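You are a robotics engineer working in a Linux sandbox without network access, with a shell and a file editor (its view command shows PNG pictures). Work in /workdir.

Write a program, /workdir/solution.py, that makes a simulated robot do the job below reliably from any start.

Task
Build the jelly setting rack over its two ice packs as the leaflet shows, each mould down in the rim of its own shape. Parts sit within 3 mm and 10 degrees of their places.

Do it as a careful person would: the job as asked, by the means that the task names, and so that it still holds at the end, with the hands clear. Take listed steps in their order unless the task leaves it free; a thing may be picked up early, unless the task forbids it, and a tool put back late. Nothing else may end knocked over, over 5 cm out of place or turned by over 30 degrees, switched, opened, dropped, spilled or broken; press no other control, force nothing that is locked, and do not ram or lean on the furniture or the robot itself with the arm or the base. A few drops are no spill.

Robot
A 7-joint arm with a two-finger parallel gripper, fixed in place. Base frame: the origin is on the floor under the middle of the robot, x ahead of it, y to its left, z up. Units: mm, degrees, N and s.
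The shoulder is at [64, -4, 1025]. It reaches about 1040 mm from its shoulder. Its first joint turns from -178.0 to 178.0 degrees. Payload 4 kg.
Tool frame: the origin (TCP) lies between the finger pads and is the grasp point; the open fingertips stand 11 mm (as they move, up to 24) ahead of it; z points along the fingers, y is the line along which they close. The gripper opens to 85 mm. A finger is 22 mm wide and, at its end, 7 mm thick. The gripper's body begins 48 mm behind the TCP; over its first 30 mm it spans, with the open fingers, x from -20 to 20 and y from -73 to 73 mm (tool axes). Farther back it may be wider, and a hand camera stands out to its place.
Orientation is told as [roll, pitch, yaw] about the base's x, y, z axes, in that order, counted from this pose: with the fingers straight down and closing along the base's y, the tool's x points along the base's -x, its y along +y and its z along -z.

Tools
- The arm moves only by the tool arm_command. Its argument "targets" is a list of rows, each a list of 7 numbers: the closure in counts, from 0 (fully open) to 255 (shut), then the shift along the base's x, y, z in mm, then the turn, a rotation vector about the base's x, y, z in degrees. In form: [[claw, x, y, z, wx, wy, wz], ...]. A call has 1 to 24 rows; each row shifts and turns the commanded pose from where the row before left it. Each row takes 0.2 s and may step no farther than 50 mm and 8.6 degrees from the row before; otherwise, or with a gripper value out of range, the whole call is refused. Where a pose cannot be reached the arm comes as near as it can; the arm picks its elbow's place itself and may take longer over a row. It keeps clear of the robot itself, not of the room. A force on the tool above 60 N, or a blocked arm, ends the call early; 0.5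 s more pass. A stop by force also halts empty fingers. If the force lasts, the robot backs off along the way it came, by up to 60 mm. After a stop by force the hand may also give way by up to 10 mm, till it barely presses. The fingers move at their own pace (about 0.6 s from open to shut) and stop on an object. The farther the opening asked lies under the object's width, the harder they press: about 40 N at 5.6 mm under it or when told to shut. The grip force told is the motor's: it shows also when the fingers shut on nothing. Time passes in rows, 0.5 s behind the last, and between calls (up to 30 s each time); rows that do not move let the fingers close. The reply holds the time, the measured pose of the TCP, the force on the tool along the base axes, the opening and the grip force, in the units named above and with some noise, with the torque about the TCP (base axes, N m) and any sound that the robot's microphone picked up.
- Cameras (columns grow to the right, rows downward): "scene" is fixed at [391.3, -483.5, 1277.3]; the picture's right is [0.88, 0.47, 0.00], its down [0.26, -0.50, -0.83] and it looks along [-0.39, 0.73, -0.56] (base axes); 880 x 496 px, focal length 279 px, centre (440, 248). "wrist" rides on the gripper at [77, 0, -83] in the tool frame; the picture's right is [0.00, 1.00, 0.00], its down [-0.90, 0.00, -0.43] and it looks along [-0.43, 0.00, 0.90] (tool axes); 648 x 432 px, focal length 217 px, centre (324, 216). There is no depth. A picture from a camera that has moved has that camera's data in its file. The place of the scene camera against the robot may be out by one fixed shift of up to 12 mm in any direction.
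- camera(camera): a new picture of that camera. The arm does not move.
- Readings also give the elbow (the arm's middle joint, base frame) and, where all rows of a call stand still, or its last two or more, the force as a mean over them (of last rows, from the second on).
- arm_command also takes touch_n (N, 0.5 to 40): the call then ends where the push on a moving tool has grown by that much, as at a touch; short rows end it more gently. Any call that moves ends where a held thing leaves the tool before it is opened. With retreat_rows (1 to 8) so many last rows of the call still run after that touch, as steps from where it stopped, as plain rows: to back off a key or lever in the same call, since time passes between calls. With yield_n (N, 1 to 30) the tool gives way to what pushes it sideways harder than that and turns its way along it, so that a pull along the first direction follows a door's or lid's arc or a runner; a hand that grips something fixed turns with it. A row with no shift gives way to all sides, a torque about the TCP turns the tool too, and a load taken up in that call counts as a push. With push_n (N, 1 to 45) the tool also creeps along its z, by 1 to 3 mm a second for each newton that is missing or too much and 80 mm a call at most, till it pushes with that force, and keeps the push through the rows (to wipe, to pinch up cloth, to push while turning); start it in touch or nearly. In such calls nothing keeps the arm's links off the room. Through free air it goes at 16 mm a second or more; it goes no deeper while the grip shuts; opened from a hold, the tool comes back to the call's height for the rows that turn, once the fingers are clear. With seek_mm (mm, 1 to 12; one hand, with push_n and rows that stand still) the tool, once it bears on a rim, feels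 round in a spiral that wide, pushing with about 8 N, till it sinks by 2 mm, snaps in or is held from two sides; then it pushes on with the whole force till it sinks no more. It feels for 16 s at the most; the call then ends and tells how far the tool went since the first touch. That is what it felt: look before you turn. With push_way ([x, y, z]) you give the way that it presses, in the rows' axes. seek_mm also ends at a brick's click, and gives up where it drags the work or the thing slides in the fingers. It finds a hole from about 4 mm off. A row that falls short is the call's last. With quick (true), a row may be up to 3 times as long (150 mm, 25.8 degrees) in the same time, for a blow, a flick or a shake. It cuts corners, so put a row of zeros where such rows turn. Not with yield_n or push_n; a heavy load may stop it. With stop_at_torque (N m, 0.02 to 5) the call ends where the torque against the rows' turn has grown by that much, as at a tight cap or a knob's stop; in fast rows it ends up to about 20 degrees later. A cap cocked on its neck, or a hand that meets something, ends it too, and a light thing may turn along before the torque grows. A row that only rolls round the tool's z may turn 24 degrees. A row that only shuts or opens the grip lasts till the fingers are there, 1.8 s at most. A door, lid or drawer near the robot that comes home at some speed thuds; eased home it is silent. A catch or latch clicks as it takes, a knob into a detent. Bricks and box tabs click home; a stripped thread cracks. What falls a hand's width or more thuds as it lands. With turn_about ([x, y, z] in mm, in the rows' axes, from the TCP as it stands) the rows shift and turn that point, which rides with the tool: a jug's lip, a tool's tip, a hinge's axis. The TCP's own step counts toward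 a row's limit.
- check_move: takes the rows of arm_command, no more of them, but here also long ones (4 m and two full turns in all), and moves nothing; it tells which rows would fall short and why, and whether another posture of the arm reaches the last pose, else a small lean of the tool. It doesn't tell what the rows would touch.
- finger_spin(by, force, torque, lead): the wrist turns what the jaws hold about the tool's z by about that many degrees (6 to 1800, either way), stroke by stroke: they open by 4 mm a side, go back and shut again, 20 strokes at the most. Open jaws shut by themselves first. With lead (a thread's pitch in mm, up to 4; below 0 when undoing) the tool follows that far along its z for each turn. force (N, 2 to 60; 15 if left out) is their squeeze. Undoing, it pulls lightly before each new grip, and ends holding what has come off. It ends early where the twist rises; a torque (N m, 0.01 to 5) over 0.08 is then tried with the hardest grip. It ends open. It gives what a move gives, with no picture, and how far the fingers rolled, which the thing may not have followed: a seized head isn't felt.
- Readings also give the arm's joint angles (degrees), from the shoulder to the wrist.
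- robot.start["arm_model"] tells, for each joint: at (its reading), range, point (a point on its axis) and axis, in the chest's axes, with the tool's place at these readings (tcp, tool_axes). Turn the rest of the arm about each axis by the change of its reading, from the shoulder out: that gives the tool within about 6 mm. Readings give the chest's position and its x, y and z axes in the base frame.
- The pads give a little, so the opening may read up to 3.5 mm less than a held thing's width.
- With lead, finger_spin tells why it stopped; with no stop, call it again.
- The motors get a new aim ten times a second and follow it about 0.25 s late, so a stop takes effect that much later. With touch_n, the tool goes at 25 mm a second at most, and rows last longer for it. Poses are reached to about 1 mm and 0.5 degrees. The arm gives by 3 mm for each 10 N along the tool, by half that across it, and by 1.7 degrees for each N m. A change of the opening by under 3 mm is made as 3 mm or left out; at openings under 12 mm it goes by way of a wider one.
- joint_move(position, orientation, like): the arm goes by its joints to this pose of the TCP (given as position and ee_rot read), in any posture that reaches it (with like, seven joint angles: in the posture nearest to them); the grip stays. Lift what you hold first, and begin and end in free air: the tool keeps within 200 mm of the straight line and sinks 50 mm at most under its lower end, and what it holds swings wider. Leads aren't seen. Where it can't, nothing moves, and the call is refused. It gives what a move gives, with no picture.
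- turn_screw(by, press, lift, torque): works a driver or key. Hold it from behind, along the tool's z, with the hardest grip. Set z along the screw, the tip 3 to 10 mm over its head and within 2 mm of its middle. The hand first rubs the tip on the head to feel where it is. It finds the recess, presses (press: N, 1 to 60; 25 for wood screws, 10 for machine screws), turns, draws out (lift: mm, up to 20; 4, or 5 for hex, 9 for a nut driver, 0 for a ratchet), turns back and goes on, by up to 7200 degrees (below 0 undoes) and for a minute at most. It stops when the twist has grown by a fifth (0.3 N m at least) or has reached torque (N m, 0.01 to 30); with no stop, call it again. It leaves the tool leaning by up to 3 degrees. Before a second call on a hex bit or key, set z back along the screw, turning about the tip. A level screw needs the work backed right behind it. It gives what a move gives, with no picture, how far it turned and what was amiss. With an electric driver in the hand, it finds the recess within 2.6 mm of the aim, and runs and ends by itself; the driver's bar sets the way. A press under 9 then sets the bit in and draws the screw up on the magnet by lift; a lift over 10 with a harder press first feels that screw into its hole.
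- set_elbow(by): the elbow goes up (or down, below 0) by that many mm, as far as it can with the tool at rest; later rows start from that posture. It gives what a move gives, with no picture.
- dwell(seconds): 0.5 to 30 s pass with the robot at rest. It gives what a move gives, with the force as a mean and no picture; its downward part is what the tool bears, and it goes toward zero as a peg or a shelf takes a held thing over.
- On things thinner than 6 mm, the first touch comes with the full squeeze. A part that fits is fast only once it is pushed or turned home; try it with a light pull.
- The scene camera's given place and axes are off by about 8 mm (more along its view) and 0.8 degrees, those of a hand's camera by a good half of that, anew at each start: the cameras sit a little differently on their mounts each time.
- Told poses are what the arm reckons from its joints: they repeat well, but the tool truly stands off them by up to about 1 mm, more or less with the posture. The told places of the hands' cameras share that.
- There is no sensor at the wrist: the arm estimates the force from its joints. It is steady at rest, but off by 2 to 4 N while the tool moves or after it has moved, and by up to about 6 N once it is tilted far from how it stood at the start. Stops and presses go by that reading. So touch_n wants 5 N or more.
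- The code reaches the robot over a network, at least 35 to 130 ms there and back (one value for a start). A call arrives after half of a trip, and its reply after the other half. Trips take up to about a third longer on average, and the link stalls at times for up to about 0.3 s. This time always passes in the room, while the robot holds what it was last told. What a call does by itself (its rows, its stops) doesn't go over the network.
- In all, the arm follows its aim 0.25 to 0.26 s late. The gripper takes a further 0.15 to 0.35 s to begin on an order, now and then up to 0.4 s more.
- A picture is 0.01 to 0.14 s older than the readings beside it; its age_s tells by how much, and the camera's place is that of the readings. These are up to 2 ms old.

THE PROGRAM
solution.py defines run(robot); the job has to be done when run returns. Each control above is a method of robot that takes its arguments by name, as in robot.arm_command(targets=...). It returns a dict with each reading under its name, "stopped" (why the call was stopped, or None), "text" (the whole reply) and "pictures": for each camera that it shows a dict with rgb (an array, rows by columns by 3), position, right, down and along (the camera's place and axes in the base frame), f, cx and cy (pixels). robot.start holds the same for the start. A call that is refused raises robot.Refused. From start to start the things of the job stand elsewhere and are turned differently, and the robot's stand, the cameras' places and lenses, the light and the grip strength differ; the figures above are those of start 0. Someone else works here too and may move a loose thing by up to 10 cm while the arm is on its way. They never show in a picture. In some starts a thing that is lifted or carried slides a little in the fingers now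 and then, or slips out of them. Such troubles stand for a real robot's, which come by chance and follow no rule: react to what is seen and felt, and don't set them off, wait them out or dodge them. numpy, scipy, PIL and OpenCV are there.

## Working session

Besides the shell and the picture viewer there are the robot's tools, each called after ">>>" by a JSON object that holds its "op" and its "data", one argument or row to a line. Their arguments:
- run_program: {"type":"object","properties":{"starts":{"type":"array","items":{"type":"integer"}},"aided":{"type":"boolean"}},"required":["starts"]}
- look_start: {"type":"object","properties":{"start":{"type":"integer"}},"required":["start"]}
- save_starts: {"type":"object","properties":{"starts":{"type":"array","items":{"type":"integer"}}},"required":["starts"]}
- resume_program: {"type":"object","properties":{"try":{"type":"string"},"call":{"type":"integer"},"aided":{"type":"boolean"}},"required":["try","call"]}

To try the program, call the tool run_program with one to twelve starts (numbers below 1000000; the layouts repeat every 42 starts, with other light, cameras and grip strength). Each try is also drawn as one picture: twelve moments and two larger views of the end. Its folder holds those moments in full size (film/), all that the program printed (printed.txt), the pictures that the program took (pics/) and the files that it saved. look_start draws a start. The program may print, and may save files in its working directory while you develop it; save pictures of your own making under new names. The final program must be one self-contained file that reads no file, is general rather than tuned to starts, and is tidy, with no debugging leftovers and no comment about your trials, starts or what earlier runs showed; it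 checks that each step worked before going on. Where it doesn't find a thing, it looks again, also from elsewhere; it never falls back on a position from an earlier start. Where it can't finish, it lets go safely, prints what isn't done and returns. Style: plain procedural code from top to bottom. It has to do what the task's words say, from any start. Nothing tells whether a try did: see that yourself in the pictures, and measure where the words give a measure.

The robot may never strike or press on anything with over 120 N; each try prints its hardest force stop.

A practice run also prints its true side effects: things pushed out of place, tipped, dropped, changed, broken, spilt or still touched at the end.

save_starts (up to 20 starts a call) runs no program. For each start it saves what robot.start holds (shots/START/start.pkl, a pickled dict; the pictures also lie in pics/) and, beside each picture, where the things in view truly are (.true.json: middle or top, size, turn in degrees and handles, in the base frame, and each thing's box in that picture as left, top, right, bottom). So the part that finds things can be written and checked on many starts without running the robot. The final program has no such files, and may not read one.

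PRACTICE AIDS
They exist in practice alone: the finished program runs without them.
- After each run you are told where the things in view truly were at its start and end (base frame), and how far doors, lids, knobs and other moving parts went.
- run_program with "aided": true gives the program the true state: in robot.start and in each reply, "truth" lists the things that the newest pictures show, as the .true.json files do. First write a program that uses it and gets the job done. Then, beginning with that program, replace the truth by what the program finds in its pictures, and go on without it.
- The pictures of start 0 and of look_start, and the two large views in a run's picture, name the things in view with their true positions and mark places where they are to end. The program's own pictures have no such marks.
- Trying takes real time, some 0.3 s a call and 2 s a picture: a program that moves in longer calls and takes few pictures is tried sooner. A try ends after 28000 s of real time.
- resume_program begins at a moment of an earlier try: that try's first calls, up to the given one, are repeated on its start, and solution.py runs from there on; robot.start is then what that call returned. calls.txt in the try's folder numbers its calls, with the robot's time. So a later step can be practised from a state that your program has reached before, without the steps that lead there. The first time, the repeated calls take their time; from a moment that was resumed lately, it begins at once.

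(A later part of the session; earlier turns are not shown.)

```bash
cd /workdir && ls && md5sum final_v1.py solution.py && wc -l src/*.py && cat build.sh && diff -r src src_v11
```

```text
build.sh
cal0.py
cal6.pkl
cal_all.pkl
cfg.py
chk_017_start54.pkl
chk_024_start144.pkl
cyc.py
decks.npy
dev_tail.py
e1.py
ed.py
exp1.py
final_v1.py
force_a.py
force_b.py
force_c.py
force_d.py
geo.py
held.pkl
inject.py
inject2.py
inject3.py
inject4.py
layouts.pkl
lg.sh
lib0.py
m0.py
m1.py
m2.py
m3.py
mkheld.py
mont.py
o1.txt
o2.txt
o3.txt
o_new.txt
o_old.txt
off.py
outl.pkl
pics
runs
shapes.pkl
shots
show.py
slides.py
solution.py
src
src_v10
src_v11
src_v2
src_v3
src_v4
src_v5
src_v6
src_v7
src_v8
src_v9
start0
stock.pkl
stock_0.pkl
stock_1.pkl
stock_10.pkl
stock_12.pkl
stock_14.pkl
stock_16.pkl
stock_18.pkl
stock_2.pkl
stock_3.pkl
stock_5.pkl
stock_7.pkl
stock_9.pkl
t1.py
t10.py
t11.py
t12.py
t13.py
t14.py
t15.py
t16.py
t17.py
t18.py
t19.py
t2.py
t20.py
t21.py
t22.py
t23.py
t24.py
t25.py
t26.py
t27.py
t28.py
t29.py
t3.py
t30.py
t31.py
t32.py
t33.py
t34.py
t35.py
t36.py
t4.py
t5.py
t6.py
t7.py
t8.py
t9.py
theld.py
tops.pkl
view
x_survey.py
446d6636fa20c4a1bff372b05ff91ce9  final_v1.py
af4f0937875827f49cdd04ada086c829  solution.py
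  327 src/1_parts.py
  434 src/2_vision.py
  186 src/3_motion.py
  105 src/4_plan.py
  413 src/5_steps.py
 1465 total
#!/bin/bash
# build.sh [dev|final] [extra files]
cd /workdir
if [ "$1" = final ]; then cat src/[0-9]_*.py | grep -v '#DBG$' > solution.py; else shift; cat src/[0-9]_*.py "$@" dev_tail.py > solution.py; fi
python3 -c "import ast;ast.parse(open('solution.py').read())" && wc -l solution.py
diff -r src/5_steps.py src_v11/5_steps.py
69c69
<     """Books a level move of a part. If that takes it out of its seat, what is below has moved with it."""
---
>     """Books a level move of a part. If it is a long one, or a deck's, what is below has moved with it."""
73c73
<     while thing["on"] is not None and apart(change @ pose_of(thing), base_of(thing) @ thing["seat"]) > 3:
---
>     while thing["on"] is not None and (apart(old, where) > 6 or thing["kind"] in RIMS):
```

```bash
cd /workdir && cat src/5_steps.py
```

```text
# ---------------------------------------------------------------- finding the parts

def pictures_from(tools):
    if not held():
        aim_fingers(OPEN)
    return [look_from(tool) for tool in tools]


def look_around(shift=0):
    return pictures_from([camera_over([x - shift, y + shift, state["counter"] + 250], heading + shift, lean)
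                          for x, y, heading, lean in SURVEY])


def floor_of(kind):
    return state["counter"] + {"pan": 0, "post": TRAY_FLOOR + SOCKET}.get(kind, TRAY_FLOOR)


def take_stock(views):
    for kind, count in COUNT.items():
        if len(things_of(kind)) < count:
            thing = {"kind": kind, "on": None}
            for where, _ in find(thing, views, *WORKPLACE, floor_of(kind)):
                if len(things_of(kind)) < count and not taken(thing, where):
                    state["things"].append({**thing, "pose": where})
                    print("  found", kind, sp(where))  #DBG


def survey():
    """Calibrates the camera and finds the whole kit, looking again from elsewhere where that fails."""
    calibrated, missing = False, list(COUNT)
    for shift in (0, 35, -25):
        views = look_around(shift)
        calibrated = calibrated or calibrate(views)
        print("calibrated", calibrated, state["mount"][:3, 3], state["counter"])  #DBG
        if calibrated:
            take_stock(views)
            missing = [kind for kind, count in COUNT.items() if len(things_of(kind)) < count]
        if not missing:
            return
    raise Failure("not found: " + ", ".join(missing))


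def views_of(where):
    """Two pictures of a place from above, from different sides."""
    above = pose(*where[:3, 3] + [0, 0, 210], bearing(where))
    return pictures_from([camera_over(apply(above, [-40, 65 * side, 0]), bearing(where) - 25 * side, 18)
                          for side in (1, -1)])


def nearby(thing, views):
    """The pose and quality of a part that someone may have shifted."""
    old = pose_of(thing)
    for where, quality in find(thing, views, old[:2, 3] - 120, old[:2, 3] + 120, old[2, 3]):
        twins = [where @ turn for turn in turns_of(thing["kind"])]
        print("    nearby", thing["kind"], sp(old), "->", sp(where), "q %.2f" % quality)  #DBG
        return min(twins, key=lambda new: angle_between(old, new)), quality
    return old, 0


def locate(thing, views):
    """A part is believed to have been moved only if it shows clearly better elsewhere."""
    where, quality = refit(thing, views)
    elsewhere, better = nearby(thing, views) if quality < PLAIN else (where, 0)
    return (elsewhere, better) if better > quality + 0.15 else (where, quality)


def slide_to(thing, where):
    """Books a level move of a part. If that takes it out of its seat, what is below has moved with it."""
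    old = pose_of(thing)
    turn = 0 if thing["kind"] == "post" else turn_between(old, where)[2]
    change = pose(*where[:2, 3], 0, turn) @ pose(*-old[:2, 3])
    while thing["on"] is not None and apart(change @ pose_of(thing), base_of(thing) @ thing["seat"]) > 3:
        thing = thing["on"]
    set_pose(thing, change @ pose_of(thing))
    return apart(old, where)


def keep_track(thing, view):
    """Follows a part, looking for it if it is not where it was, and tells how far it has moved."""
    old = pose_of(thing)
    where, quality = locate(thing, [view])
    if quality < CONVINCING:
        where, quality = locate(thing, [view, *views_of(old)])
    if quality > (FAINT if apart(old, where) < 3 else CONVINCING):
        return slide_to(thing, where)
    if thing["on"] is not None:
        raise Setback(f"the {thing['kind']} is not where it was set")
    search(thing)
    return np.inf


def search(thing):
    """Finds a part that has fallen or gone: first around its last place, then on the whole counter."""
    last = pose_of(thing)[:2, 3]
    views = views_of(pose(*last, max(state["counter"], pose_of(thing)[2, 3] - 40)))
    found = find_fallen(thing, views, last - 130, last + 130)
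    if found[1] < SURE and thing["kind"] in HUE:
        found = best_of([found, find_by_colour(thing, views)])
    if found[1] < PLAIN:
        found = best_of([found, find_fallen(thing, look_around(), *WORKPLACE)])
    where, quality, thing["kind"] = found
    if quality < CONVINCING:
        raise Setback(f"the {thing['kind']} can't be found")
    set_pose(thing, where)
    where = refit_tipped(thing, views_of(where), where)[0]
    if thing["kind"] == "lying post":  # it is round, so no side of it is up
        roll = np.degrees(np.arctan2(where[2, 1], where[2, 2]))
        where = where @ pose(z=9) @ small_move([0, 0, 0, -roll, 0, 0]) @ pose(z=-9)
    set_pose(thing, where)
    print("  SEARCH", thing["kind"], sp(pose_of(thing)), "q %.2f" % quality)  #DBG


def note_neighbours(thing, view):
    for other in state["things"]:
        if other is not thing and other["on"] is None and other["kind"] in [*SMALL, "pack"] \
                and apart(pose_of(other), pose_of(thing)) < 160 \
                and in_sight(view, apply(pose_of(other), EDGES[other["kind"]]["points"]), other).mean() > 0.9:
            where, quality = locate(other, [view])
            if quality > PLAIN and apart(where, pose_of(other)) > 3:
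                slide_to(other, where)


# ---------------------------------------------------------------- taking a part and setting it

def approach(kind, support, seat):
    """Hovers over a loose part of this kind until it shows where it was expected, and gives the plan for it."""
    loose = [thing for thing in state["things"] if thing["kind"].endswith(kind) and thing["on"] is None]
    chosen, shift = [state["part"]] if state["part"] else [], np.inf
    for _ in range(8):
        plan = best_plan(chosen, pose_of(support) @ seat) or best_plan(loose, pose_of(support) @ seat)
        if plan is None:
            raise Setback(f"no grip suits the {kind}")
        state["part"], chosen, hover = plan["thing"], [plan["thing"]], raised(plan["tool"], HOVER)
        aim_fingers(plan["width"] + plan["slack"])
        if shift < 3 and near(hover, 7):
            return plan
        print("  plan", plan["thing"]["kind"], "cost %.1f width %.1f slack %.1f" % (plan["cost"], plan["width"], plan["slack"]))  #DBG
        travel(hover)
        view = look()
        shift = keep_track(plan["thing"], view)
        note_neighbours(plan["thing"], view)
    raise Setback(f"the {kind} does not come to rest")


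def take(plan):
    """Grips a part and lifts it."""
    thing, tool, kind = plan["thing"], plan["tool"], plan["thing"]["kind"]
    settle(pose(*pose_of(thing)[:3, 2] * (grip_depth(kind) + 6)) @ tool)
    left = lower(tool)
    if left > 3:
        thing.setdefault("shunned", []).append((tool, plan["slack"]))
        raise Setback(f"the fingers came down on something at the {kind}")
    set_fingers(0)
    print("    gripped left %.1f width %.1f" % (left, state["opening"]))  #DBG
    if abs(state["opening"] - plan["width"]) > 4:
        set_fingers(plan["width"] + plan["slack"])
        raise Setback(f"the jaws missed the {kind}")
    state.update(width=state["opening"], source=state["tool"])
    hand_over(thing, "hand")
    thing["pose"][1, 3] -= apply(np.linalg.inv(state["tool"]), tool[:3, 3])[1]
    if kind == "lying post":
        thing.update(kind="post", pose=thing["pose"] @ plan["turn"] @ LYING)
    lift(HOVER)


def setting_for(thing, where):
    """The tool's pose for letting a held part go into this place."""
    grip, points, best = np.linalg.inv(thing["pose"]), obstacles(where, thing), (np.inf, None)
    for drawback, release in releases(thing["kind"], where):
        if drawback < best[0]:
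            cost, tool = best_setting(thing["kind"], grip, state["width"], release, points)
            best = min(best, (cost + drawback, tool), key=lambda entry: entry[0])
    if best[0] == np.inf:
        raise Setback(f"the {thing['kind']} can't be set down as it is held")
    return best[1]


def aim_for(support, seat):
    """A seat's pose, shifted within its play so that the offsets of the parts below it do not add up."""
    place, ideal = pose_of(support) @ seat, seat
    while support["on"] is not None:
        support, ideal = support["on"], support["seat"] @ ideal
    pull = (pose_of(support) @ ideal - place)[:2, 3] / 2
    return pose(*unit(pull) * min(np.linalg.norm(pull), PLAY)) @ place


def line_up(thing, support, seat):
    """Brings the held part just over its seat, measures both, and gives the tool's pose for setting it."""
    kind, confirmed = thing["kind"], False
    if kind in RIMS:  # a held deck hides what is below it
        aside, (along, across) = raised(setting_for(thing, pose_of(support) @ seat), 35), pose_of(support)[:2, :2].T
        aside[:2, 3] += 90 * along * np.sign(along @ (state["tool"] - aside)[:2, 3]) - 135 * across * np.sign(across[0])
        view = look_from(aside)
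        refit_held(thing, view)
        keep_track(support, view)
    for _ in range(5):
        travel(raised(setting_for(thing, pose_of(support) @ seat), 17 if kind in SMALL else 30))
        view = look()
        refit_held(thing, view)
        if kind not in RIMS and not confirmed:
            keep_track(support, view)
        confirmed = state["tool"] is not view["tool"]
        goal = setting_for(thing, aim_for(support, seat))
        print("    AIM", (aim_for(support, seat) - pose_of(support) @ seat)[:2, 3].round(2))  #DBG
        if near(goal, 5):
            return goal
    raise Setback(f"the {kind} can't be lined up with its place")


def put(thing, support, seat):
    """Sets the held part into its seat, lets go and checks it."""
    for nudge in NUDGES:
        goal = line_up(thing, support, seat)
        goal[:2, 3] += pose(yaw=tool_angles(goal)[0])[:2, :2] @ nudge
        settle(raised(goal, 13))
        left = lower(raised(goal, -1.5)) - 1.5
        print("    lowered left %.1f" % left, (state["tool"][:3, 3] - goal[:3, 3]).round(1), turn_between(goal, state["tool"]).round(1))  #DBG
        if left < 3:
            break
        lift(20)
    else:
        raise Setback(f"the {thing['kind']} does not go down into its place")
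    let_go()
    inward = -np.sign(state["tool"][:2, 1] @ (state["tool"][:2, 3] - SHOULDER[:2]))
    views = [look(), look_from(state["tool"] @ pose(y=80 * inward))]
    if not seated(thing, support, seat, views) and not seated(thing, support, seat, views + views_of(pose_of(thing))):
        raise Setback(f"the {thing['kind']} does not sit in its place")


def let_go():
    hand_over(held(), None)
    set_fingers(state["opening"] + 5.5)
    lift(HOVER + 10)


def set_down(tool):
    """Feels its way down to about this pose of the tool and lets go there."""
    travel(raised(tool, HOVER))
    lower(raised(tool, -8))
    let_go()


def seated(thing, support, seat, views, bar=FAINT):
    """Whether the pictures show a part in its seat. If so, it is booked as sitting there."""
    kind = thing["kind"]
    if kind != "teal deck":  # it hides the deck below it
        below, sureness = refit(support, views)
        if sureness > CONVINCING:
            slide_to(support, below)
    place, top = pose_of(support) @ seat, np.array([0, 0, SOLIDS[kind][0][2]])
    where, quality = refit_tipped(thing, views, place)
    off = np.linalg.inv(place) @ where
    miss, turn = apply(off, top) - top, 0 if kind == "post" else yaw_of(off)
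    print("  CHECK", kind, miss.round(1), "turn %.1f tilt %.1f q %.2f" % (turn, tilt_of(off), quality), views[0].get("n"))  #DBG
    if quality < bar or np.linalg.norm(miss[:2]) > 2.3 or abs(miss[2]) > 2.3 or abs(turn) > 7 or tilt_of(off) > 6.5:
        return False
    thing.update(on=support, seat=seat, pose=seat if kind == "post" else seat @ pose(*miss[:2], 0, turn))
    return True


def free_hand():
    """Sets a part that is still held back where it came from, and raises the hand."""
    thing = held()
    if thing:
        set_fingers(0)
        if state["opening"] < 2.5:
            print(f"The {thing['kind']} has slipped out of the fingers.")
            hand_over(thing, None)
        elif grip_lost():  # it hangs by its very top
            thing["pose"], state["width"] = pose(z=30) @ thing["pose"], state["opening"]
    if held():
        set_down(state["source"])
    else:
        lift(HOVER)


def fit_part(kind, support, seat, astray=None):
    """One step of the leaflet. A part that has gone astray is looked for and taken anew."""
    state["part"] = astray
    for attempt in range(ATTEMPTS):
        try:
            if attempt:
                free_hand()
            if state["part"]:
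                search(state["part"])
                where = pose_of(state["part"])
                if apart(where, pose_of(support) @ seat) < 6 and state["part"]["kind"] == kind \
                        and seated(state["part"], support, seat, views_of(where)):
                    return
                if kind in RIMS:
                    uncover(state["part"], support)
            print("STEP", kind, sp(pose_of(support) @ seat))  #DBG
            if kind in RIMS:
                draw_near(things_of(kind)[0], support, seat)
            take(approach(kind, support, seat))
            put(held(), support, seat)
            return
        except Setback as setback:
            print(f"Setback: {setback}.")
    raise Failure(f"the {kind} could not be put in its place")


def review(support):
    """Looks over the small parts that stand on a deck or in the pan, and sets again what has left its seat."""
    views = views_of(pose_of(support))
    for thing in [thing for thing in state["things"] if thing["on"] is support and thing["kind"] not in RIMS]:
        seat = thing["seat"]
        if not (seated(thing, support, seat, views, PLAIN)
                or seated(thing, support, seat, views_of(pose_of(thing)), CONVINCING)):
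            print(f"A {thing['kind']} has left its place.")
            hand_over(thing, None)
            fit_part(thing["kind"], support, seat, thing)
            views = views_of(pose_of(support))


def uncover(deck, support):
    """Takes a deck that has gone astray off the rack, back to the decks' tray, and mends what it has upset."""
    if apart(pose_of(deck), pose_of(support)) < apart(pose_of(deck), state["parking"]):
        take(approach(deck["kind"], {"on": None, "pose": state["parking"]}, pose()))
        set_down(setting_for(deck, state["parking"]))
        search(deck)
    review(support)
    state["part"] = deck


def best_pull(deck, way, seat):
    """How far a deck is best drawn this way before it is taken: not at all unless that helps, and never
    past the near end of its tray, where the white deck lay."""
    start, costs = pose_of(deck), {}
    for pull in [0, *range(15, int((state["parking"] - start)[:2, 3] @ way) + 21, 15)]:
        set_pose(deck, pose(*way * pull) @ start)
        plan = best_plan([deck], seat)
        costs[pull] = plan["cost"] + (4 + pull / 50 if pull else 0) if plan else np.inf
    set_pose(deck, start)
    return min(costs, key=costs.get)


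def draw_near(deck, support, seat):
    """Slides a deck that is out of reach toward the robot, with the shut fingers behind its fin."""
    for _ in range(4):
        where = pose_of(deck)
        where = where @ pose(yaw=0 if where[1, 0] > 0 else 180)
        pull = best_pull(deck, where[:2, 1], pose_of(support) @ seat)
        print("    PULL", pull, sp(where))  #DBG
        if not pull:
            return
        for roll in range(15, 46, 5):
            hook = where @ pose(y=-5, z=36) @ small_move(np.array([0, 0, 0, -roll, 0, 0])) @ pose(y=-15) \
                   @ tool_pose([0, 0, 0], 0, 30) @ pose(z=10 - fingertip(0))
            if np.linalg.norm(wrist_of(raised(hook, HOVER))) < ARM_REACH - 15:
                break
        aim_fingers(0)
        travel(raised(hook, HOVER))
        if keep_track(deck, look()) > 3 or not near(hook, 7):
            continue
        if lower(hook) < 5:
            follow([pose(*where[:2, 1] * (pull + 3)) @ hook], 5, touch_n=20)
            set_pose(deck, pose(*(state["tool"][:2, 3] - hook[:2, 3] - 3 * where[:2, 1])) @ pose_of(deck))
            follow([pose(*-4 * where[:2, 1]) @ state["tool"]])
        lift(HOVER)
        keep_track(deck, look())


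def fill(kind, support, seats):
    """Sets a part into each of these seats, the far ones first."""
    for seat in sorted(seats, key=lambda seat: -np.linalg.norm((pose_of(support) @ seat)[:2, 3])):
        fit_part(kind, support, seat)


def fill_rims(deck):
    for shape, *_ in RIMS[deck["kind"]]:
        fill(shape, deck, [pose(x, y, PLATE, turn) for name, x, y, turn in rims_of(deck["kind"]) if name == shape])


def build():
    (pan,), (white,), (teal,) = (things_of(kind) for kind in ("pan", "white deck", "teal deck"))
    state["parking"] = pose_of(white)
    fill("pack", pan, [pose(x, y, PAN_FLOOR) for x, y in POCKETS])
    fill("white deck", pan, [pose(z=LEDGE)])
    fill_rims(white)
    fill("post", white, [pose(x, y, SOCKET) for x, y in SOCKETS])
    review(white)
    fill("teal deck", white, [pose(z=SOCKET + POST)])
    fill_rims(teal)
    review(teal)


def withdraw():
    """Leaves the hand empty and clear of everything."""
    try:
        free_hand()
    except (Setback, state["robot"].Refused):
        if held():
            hand_over(held(), None)
            lower(raised(state["tool"], state["counter"] - state["tool"][2, 3]))
            set_fingers(state["opening"] + 8)
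        follow([raised(state["tool"], HOVER)], 12)


def run(robot):
    state.update(robot=robot, balance=np.ones(3, np.float32), mount=np.eye(4), counter=COUNTER_GUESS, things=[], claw=0)
    note(robot.start)
    try:
        unwind(tool_pose([450, 0, 1000], 0, 10))
        survey()
        build()
        print("The rack is built.")
    except (Setback, Failure, robot.Refused) as trouble:
        placed = [thing["kind"] for thing in state["things"] if isinstance(thing["on"], dict)]
        left = [kind for kind, count in COUNT.items() if kind != "pan" and placed.count(kind) < count]
        print(f"Not done: {trouble}. Still to be set: {', '.join(left) or 'nothing'}.")
    withdraw()
```

```bash
cd /workdir && cat src/1_parts.py
```

```text
"""Builds the jelly setting rack in its ice pan.

The order is the leaflet's: two ice packs, the white deck, its six moulds, four posts, the teal
deck, its six moulds. Every part is found, followed in the hand and checked in its place by
fitting its edges to pictures of the wrist camera. Lengths are in mm, angles in degrees. A pose is
a 4 x 4 matrix; a part's origin is the middle of its underside.
"""
from colorsys import hsv_to_rgb
from itertools import product

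import cv2
import numpy as np
from scipy.interpolate import CubicSpline
from scipy.ndimage import maximum_filter1d
from scipy.optimize import least_squares
from scipy.spatial.transform import Rotation

# ---------------------------------------------------------------- the kit

# The middle line of each mould's lip: its symmetry, and its radii over half of one sector.
LIPS = {
    "heart": (1, [11.9, 12.2, 13.3, 15.2, 16.9, 18.4, 19.6, 20.7, 21.5, 22.0, 22.4, 22.5, 22.3, 21.8, 21.0, 20.1,
                  19.1, 18.1, 17.1, 16.4, 15.8, 15.3, 15.1, 14.9, 15.0, 15.2, 15.7, 16.4, 17.4, 18.2, 18.5]),
    "star": (5, [23.0, 22.7, 21.9, 20.4, 18.9, 17.6, 16.6, 15.9, 15.6]),
    "leaf": (2, [27.3, 26.9, 25.4, 23.7, 22.3, 21.0, 20.0, 19.1, 18.3, 17.6, 17.0, 16.5, 16.1, 15.8, 15.5, 15.3,
                 15.2, 15.1, 15.1]),
    "square": (4, [17.9, 18.0, 18.2, 18.7, 19.4, 20.3, 21.5, 22.7, 23.1]),
    "triangle": (3, [22.9, 22.6, 21.7, 19.9, 18.4, 17.2, 16.3, 15.5, 15.0, 14.6, 14.3, 14.1, 14.1]),
    "hexagon": (6, [20.8, 20.6, 20.0, 19.4, 19.1, 18.9, 18.8]),
}
# The rims of a deck as (shape, x, y, turn); each has a twin half a turn round the deck's middle.
RIMS = {
    "white deck": [("star", 0, 37.2, 90), ("leaf", 58, 37, 30), ("heart", -58, 38.3, 90)],
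    "teal deck": [("triangle", 0, 37.1, 90), ("hexagon", 58, 37, 90), ("square", -58, 37, 0)],
}
SMALL, LARGE = [*LIPS, "post"], [*RIMS, "pan"]
SOCKETS = [(98, 55), (-98, 55), (98, -55), (-98, -55)]
POCKETS = [(42, 0), (-42, 0)]
# Heights of the kit's floors and features.
TRAY_FLOOR, PAN_FLOOR, LEDGE, PLATE, SOCKET, RIM, MOULD, POST, PEG = 3, 5, 28, 3, 10, 8, 24, 50, 8
COUNT = {"pan": 1, "white deck": 1, "teal deck": 1, "pack": 2, **{shape: 2 for shape in LIPS}, "post": 4}
KINDS = [*COUNT, "lying post"]
FOLD = {**{kind: 2 for kind in KINDS}, **{shape: fold for shape, (fold, _) in LIPS.items()}, "post": 12}
HUE = {"heart": 330, "star": 48, "leaf": 130, "square": 212, "triangle": 272, "hexagon": 24,
       "pack": 208, "teal deck": 172}
GREY = np.array([1, 1, 1]) / 3
TONE = {"pack": np.array([-0.7, 0, 0.7]), "teal deck": np.array([-0.7, 0.7, 0])}
# Over a part's underside: the height of the grip, and the least height of the fingertips.
HOLD = {"pack": (15, 6.5), "post": (40, 24), "lying post": (9, 1.5),
        **{deck: (25, 13) for deck in RIMS}, **{shape: (22, 10.5) for shape in LIPS}}
# The directions in which the jaws may close on a part, each with its drawback.
JAWS = {"pack": {0: 0, 90: 4}, "post": {0: 0}, "lying post": {90: 0}, **{deck: {90: 0, 0: 4} for deck in RIMS},
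        "square": {0: 0}, "hexagon": {30: 0}, "triangle": {0: 0}, "star": {0: 0},
        "heart": {0: 0, 90: 0.6, 135: 0.4, -135: 0.4}, "leaf": {90: 0, 78: 2.5, 102: 2.5, 0: 4}}
# A post's own frame in that of a lying post.
LYING = np.array([[0, 0, 1, -POST / 2], [0, 1, 0, 0], [-1, 0, 0, 9], [0, 0, 0, 1]])

# ---------------------------------------------------------------- the robot

SHOULDER = np.array([60, 0, 1025])
WRIST_TO_TCP, ARM_REACH, ARM_FOLDED = 309.5, 731, 285
CAMERA_IN_TOOL, OPEN = np.array([77, 0, -83]), 85
# The height of a standard counter, which the survey refines, and the part of it that is searched.
COUNTER_GUESS, WORKPLACE = 740, ([320, -330], [850, 800])
# The places of the camera over the counter for a survey: x, y, heading, lean.
SURVEY = [(480, -150, -70, 8), (640, -110, 0, 25), (470, 80, 75, 12), (630, 170, -35, 20),
          (470, 320, 115, 5), (620, 400, 15, 28), (470, 590, -20, 10), (640, 620, 60, 25)]
# How well the edges of a fitted part show in the pictures, from 0 to 1.
SURE, PLAIN, CONVINCING, FAINT = 0.8, 0.6, 0.45, 0.3
# How far a part may be off, along and about three axes, as it stands or as it hangs in the jaws.
STANDING, LOOSE = np.array([5, 5, 0.3, 0.1, 0.1, 8]), np.array([5, 5, 4, 10, 10, 8])
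FIRM, SLID = np.array([0.7, 1, 0.3, 0.3, 0.5, 1]), np.array([2, 1, 2, 1, 2, 2])
HOVER, HEADROOM, PLAY, TIGHT, ATTEMPTS = 40, 16, 0.6, 0.7, 8
# Offsets, along and across the jaws, for further tries to set a part that does not go down.
NUDGES = [(0, 0), (0, 0), (2.5, 0), (-2.5, 0), (0, 2), (0, -2)]

state = {}


class Setback(Exception):
    """A step did not go as it should and may be tried again; the text tells how."""


class Failure(Exception):
    """The job can't be finished; the text tells why."""


# ---------------------------------------------------------------- poses and outlines

def pose(x=0, y=0, z=0, yaw=0):
    return frame([x, y, z], Rotation.from_euler("z", yaw, degrees=True).as_matrix())


def frame(position, axes):
    result = np.eye(4)
    result[:3, :3], result[:3, 3] = axes, position
    return result


def tool_pose(position, heading, lean, roll=0):
    """The camera's side faces `heading`; with a positive lean the fingers point that way too."""
    return frame(position, Rotation.from_euler("ZYX", [heading, -lean, 180 + roll], degrees=True).as_matrix())


def tool_angles(tool):
    heading, pitch, roll = Rotation.from_matrix(tool[:3, :3]).as_euler("ZYX", degrees=True)
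    return np.array([heading, -pitch, wrap(roll - 180)])


def apply(where, points):
    return np.asarray(points) @ where[:3, :3].T + where[:3, 3]


def raised(where, height):
    return pose(z=height) @ where


def wrap(angle, period=360):
    return (angle + period / 2) % period - period / 2


def yaw_of(where):
    return np.degrees(np.arctan2(where[1, 0], where[0, 0]))


def tilt_of(where):
    return np.degrees(np.arccos(np.clip(where[2, 2], -1, 1)))


def turn_between(a, b):
    """The rotation vector, in the base's axes, that takes pose a to pose b."""
    return Rotation.from_matrix(b[:3, :3] @ a[:3, :3].T).as_rotvec(degrees=True)


def angle_between(a, b):
    return np.linalg.norm(turn_between(a, b))


def distance(a, b):
    return np.linalg.norm(a[:3, 3] - b[:3, 3])


def apart(a, b):
    """The distance of two poses as seen from above."""
    return np.linalg.norm(a[:2, 3] - b[:2, 3])


def unit(vectors):
    return vectors / np.maximum(np.linalg.norm(vectors, axis=-1, keepdims=True), 1e-9)


def circle(radius, count=24, at=(0, 0)):
    """Outlines are pairs of points and outward normals in the plane."""
    angles = np.arange(count) * 2 * np.pi / count
    normals = np.c_[np.cos(angles), np.sin(angles)]
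    return normals * radius + at, normals


def rectangle(half_x, half_y, corner, spacing=4, at=(0, 0)):
    """The four straight sides, without the corners."""
    points, normals = [], []
    for sign in (1, -1):
        for x in np.linspace(corner - half_x, half_x - corner, max(2, int(2 * (half_x - corner) / spacing))):
            points.append([x, sign * half_y])
            normals.append([0, sign])
        for y in np.linspace(corner - half_y, half_y - corner, max(2, int(2 * (half_y - corner) / spacing))):
            points.append([sign * half_x, y])
            normals.append([sign, 0])
    return np.array(points) + at, np.array(normals, float)


def lip(shape, offset, count=60, at=(0, 0), turn=0):
    fold, radii = LIPS[shape]
    radii = np.r_[radii, radii[-2::-1]]
    radius = CubicSpline(np.linspace(0, 2 * np.pi / fold, len(radii)), radii, bc_type="periodic")
    angles = np.arange(count) * 2 * np.pi / count
    out = np.c_[np.cos(angles), np.sin(angles)]
    normals = unit(out * radius(angles)[:, None] - out[:, ::-1] * [-1, 1] * radius(angles, 1)[:, None])
    spin = pose(yaw=turn)[:2, :2]
    return (out * radius(angles)[:, None] + offset * normals) @ spin.T + at, normals @ spin.T


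def rims_of(deck):
    return [(shape, side * x, side * y, turn + 90 - 90 * side) for shape, x, y, turn in RIMS[deck] for side in (1, -1)]


def at_height(points, height):
    return np.c_[points, np.full(len(points), height)]


# ---------------------------------------------------------------- what the parts look like

def edge(outline, height, tone=None, facing=(-2, 2), line=False, tint=(0, 0, 0)):
    """Edge points. Across them `tone` falls outward, or is high on a thin line; with no tone, any
    change of colour counts in which `tint` does not rise. They show within a range of `facing`:
    -1 is toward the camera, 1 away from it."""
    points, normals = outline
    count = len(points)
    return {"points": at_height(points, height), "normals": at_height(normals, 0),
            "tone": np.tile(np.zeros(3) if tone is None else tone, (count, 1)), "tint": np.tile(tint, (count, 1)),
            "facing": np.tile(facing, (count, 1)), "line": np.full(count, line)}


def tint_of(kind):
    colour = np.array(hsv_to_rgb(HUE[kind] / 360, 1, 1))
    return unit(colour - colour.mean())


def edges_of(kind):
    tone, near, far = TONE.get(kind, GREY), (-2, 0), (0, 2)
    if kind in LIPS:
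        parts = [edge(lip(kind, -1), MOULD, -GREY), edge(lip(kind, 1), MOULD, None, (-0.15, 2), tint=tint_of(kind)),
                 edge(lip(kind, -1), 2, None, (-2, -0.15), tint=tint_of(kind))]
    elif kind == "pack":
        parts = [edge(rectangle(25, 37.5, 5, 2.5), 16.7, tone, far), edge(rectangle(25, 37.5, 5, 2.5), 3.7, tone, near)]
        parts += [edge(rectangle(15.7, 2.6, 1.5, 4, (0, y)), 20, -GREY) for y in (-18.7, 0, 18.7)]
    elif kind == "post":
        parts = [edge(circle(9.1, 40), POST, GREY), edge(circle(9, 40), 0, None, (-2, -0.06)),
                 edge(circle(2.2, 10), POST + PEG, GREY), edge(circle(3.8, 16), POST, None, (-2, 0.1))]
    elif kind == "lying post":
        parts = [edge(rectangle(25, 9.2, 1, 2), 9, GREY), edge(rectangle(33, 3.2, 0, 2), 9, GREY)]
        ends = [(abs(parts[0]["points"][:, 1]) > 4.5), abs(parts[1]["points"][:, 0]) > 26]
        parts = [{key: values[keep] for key, values in part.items()} for part, keep in zip(parts, ends)]
    elif kind == "pan":
        parts = [edge(rectangle(116, 73.5, 20), 38, GREY, line=True), edge(rectangle(114.9, 72.4, 20), 38, -GREY)]
        parts += [edge(rectangle(8.6, 59.8, 2, 3, (x, 0)), LEDGE, GREY) for x in (99, -99)]
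    else:
        parts = [edge(rectangle(110, 67.5, 24), PLATE, tone, far), edge(rectangle(110, 67.5, 24), 1, tone, near)]
        parts += [edge(circle(11, 20, at), SOCKET, GREY) for at in SOCKETS]
        parts += [edge(circle(4.5, 14, at), SOCKET - 1, -GREY) for at in SOCKETS]
        parts += [edge(lip(shape, 2.8, 30, (x, y), turn), PLATE + RIM, GREY, line=True)
                  for shape, x, y, turn in rims_of(kind)]
    return {key: np.concatenate([part[key] for part in parts]) for key in parts[0]}


def solids_of(kind):
    """A part as upright prisms: (outline points, underside, top)."""
    if kind in LIPS:
        return [(lip(kind, 1)[0], 0, MOULD)]
    if kind == "pack":
        return [(rectangle(25, 37.5, 0)[0], 0, 20)]
    if kind == "post":
        return [(circle(9)[0], 0, POST), (circle(4, 8)[0], -PEG, POST + PEG)]
    if kind == "lying post":
        return [(rectangle(25, 9, 0)[0], 0, 16), (rectangle(33, 4, 0)[0], 5, 13)]
    if kind == "pan":
        return [(rectangle(117, 74.5, 0)[0], 0, 38)] + \
               [(rectangle(9, 60, 0, at=(x, 0))[0], 0, LEDGE) for x in (99, -99)]
    return [(rectangle(110, 67.5, 0)[0], 0, PLATE), (rectangle(28, 4, 0, 2)[0], 0, 36)] + \
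           [(circle(11, at=at)[0], 0, SOCKET) for at in SOCKETS] + \
           [(lip(shape, 3.5, 40, (x, y), turn)[0], 0, PLATE + RIM) for shape, x, y, turn in rims_of(kind)]


def skin_of(kind):
    """Points on the walls of a part."""
    return np.vstack([at_height(points, z) for points, low, top in solids_of(kind)
                      for z in np.linspace(low, top, int((top - low) / 5) + 2)])


def bulk_of(kind):
    """A part as boxes (low corner, high corner) that hide what is behind them."""
    if kind == "pan":
        return np.array([[[-117, y - 1, 0], [117, y + 1, 38]] for y in (73.5, -73.5)] +
                        [[[x - 1, -74.5, 0], [x + 1, 74.5, 38]] for x in (116, -116)])
    least = 7 if kind in RIMS else 0
    return np.array([[[*outline.min(0), low], [*outline.max(0), max(top, least)]]
                     for outline, low, top in solids_of(kind)[:2]])


EDGES = {kind: edges_of(kind) for kind in KINDS}
SOLIDS = {kind: solids_of(kind) for kind in KINDS}
SKIN = {kind: skin_of(kind) for kind in KINDS}
BULK = {kind: bulk_of(kind) for kind in KINDS}


def grip_depth(kind):
    """How far the fingers reach down over a part's top."""
    return BULK[kind][:, 1, 2].max() - HOLD[kind][1]


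def fingertip(opening):
    """How far the fingertips stand ahead of the TCP."""
    return np.sqrt(57.15 ** 2 - (opening / 2 - 5.3) ** 2) - 32.9


def hand_boxes(opening):
    """The hand as boxes (low corner, high corner) in the tool frame; the camera's comes last."""
    half, tip = opening / 2, fingertip(opening)
    boxes = []
    for low, high in (([-11, half, tip - 16], [11, half + 7.5, tip]),
                      ([-11, half, tip - 38], [11, half + 13, tip - 16]),
                      ([-19, half, -48], [19, half + 26, tip - 38])):
        boxes += [(low, high), ([low[0], -high[1], low[2]], [high[0], -low[1], high[2]])]
    boxes += [([-20, -73, -78], [20, 73, -48]), ([-42, -48, -200], [42, 48, -75]), ([40, -46, -115], [100, 46, -68])]
    return np.array(boxes, float)


# ---------------------------------------------------------------- where the parts are

def base_of(thing, tool=None):
    """A thing's pose is kept relative to what it is "on": nothing, another thing, or the hand."""
    if thing["on"] == "hand":
        return state["tool"] if tool is None else tool
    return np.eye(4) if thing["on"] is None else pose_of(thing["on"])


def pose_of(thing, tool=None):
    return base_of(thing, tool) @ thing["pose"]


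def set_pose(thing, where):
    thing["pose"] = np.linalg.inv(base_of(thing)) @ where


def hand_over(thing, carrier):
    where = pose_of(thing)
    thing["on"] = carrier
    set_pose(thing, where)


def things_of(kind):
    return [thing for thing in state["things"] if thing["kind"] == kind]


def held():
    return next((thing for thing in state["things"] if thing["on"] == "hand"), None)
```

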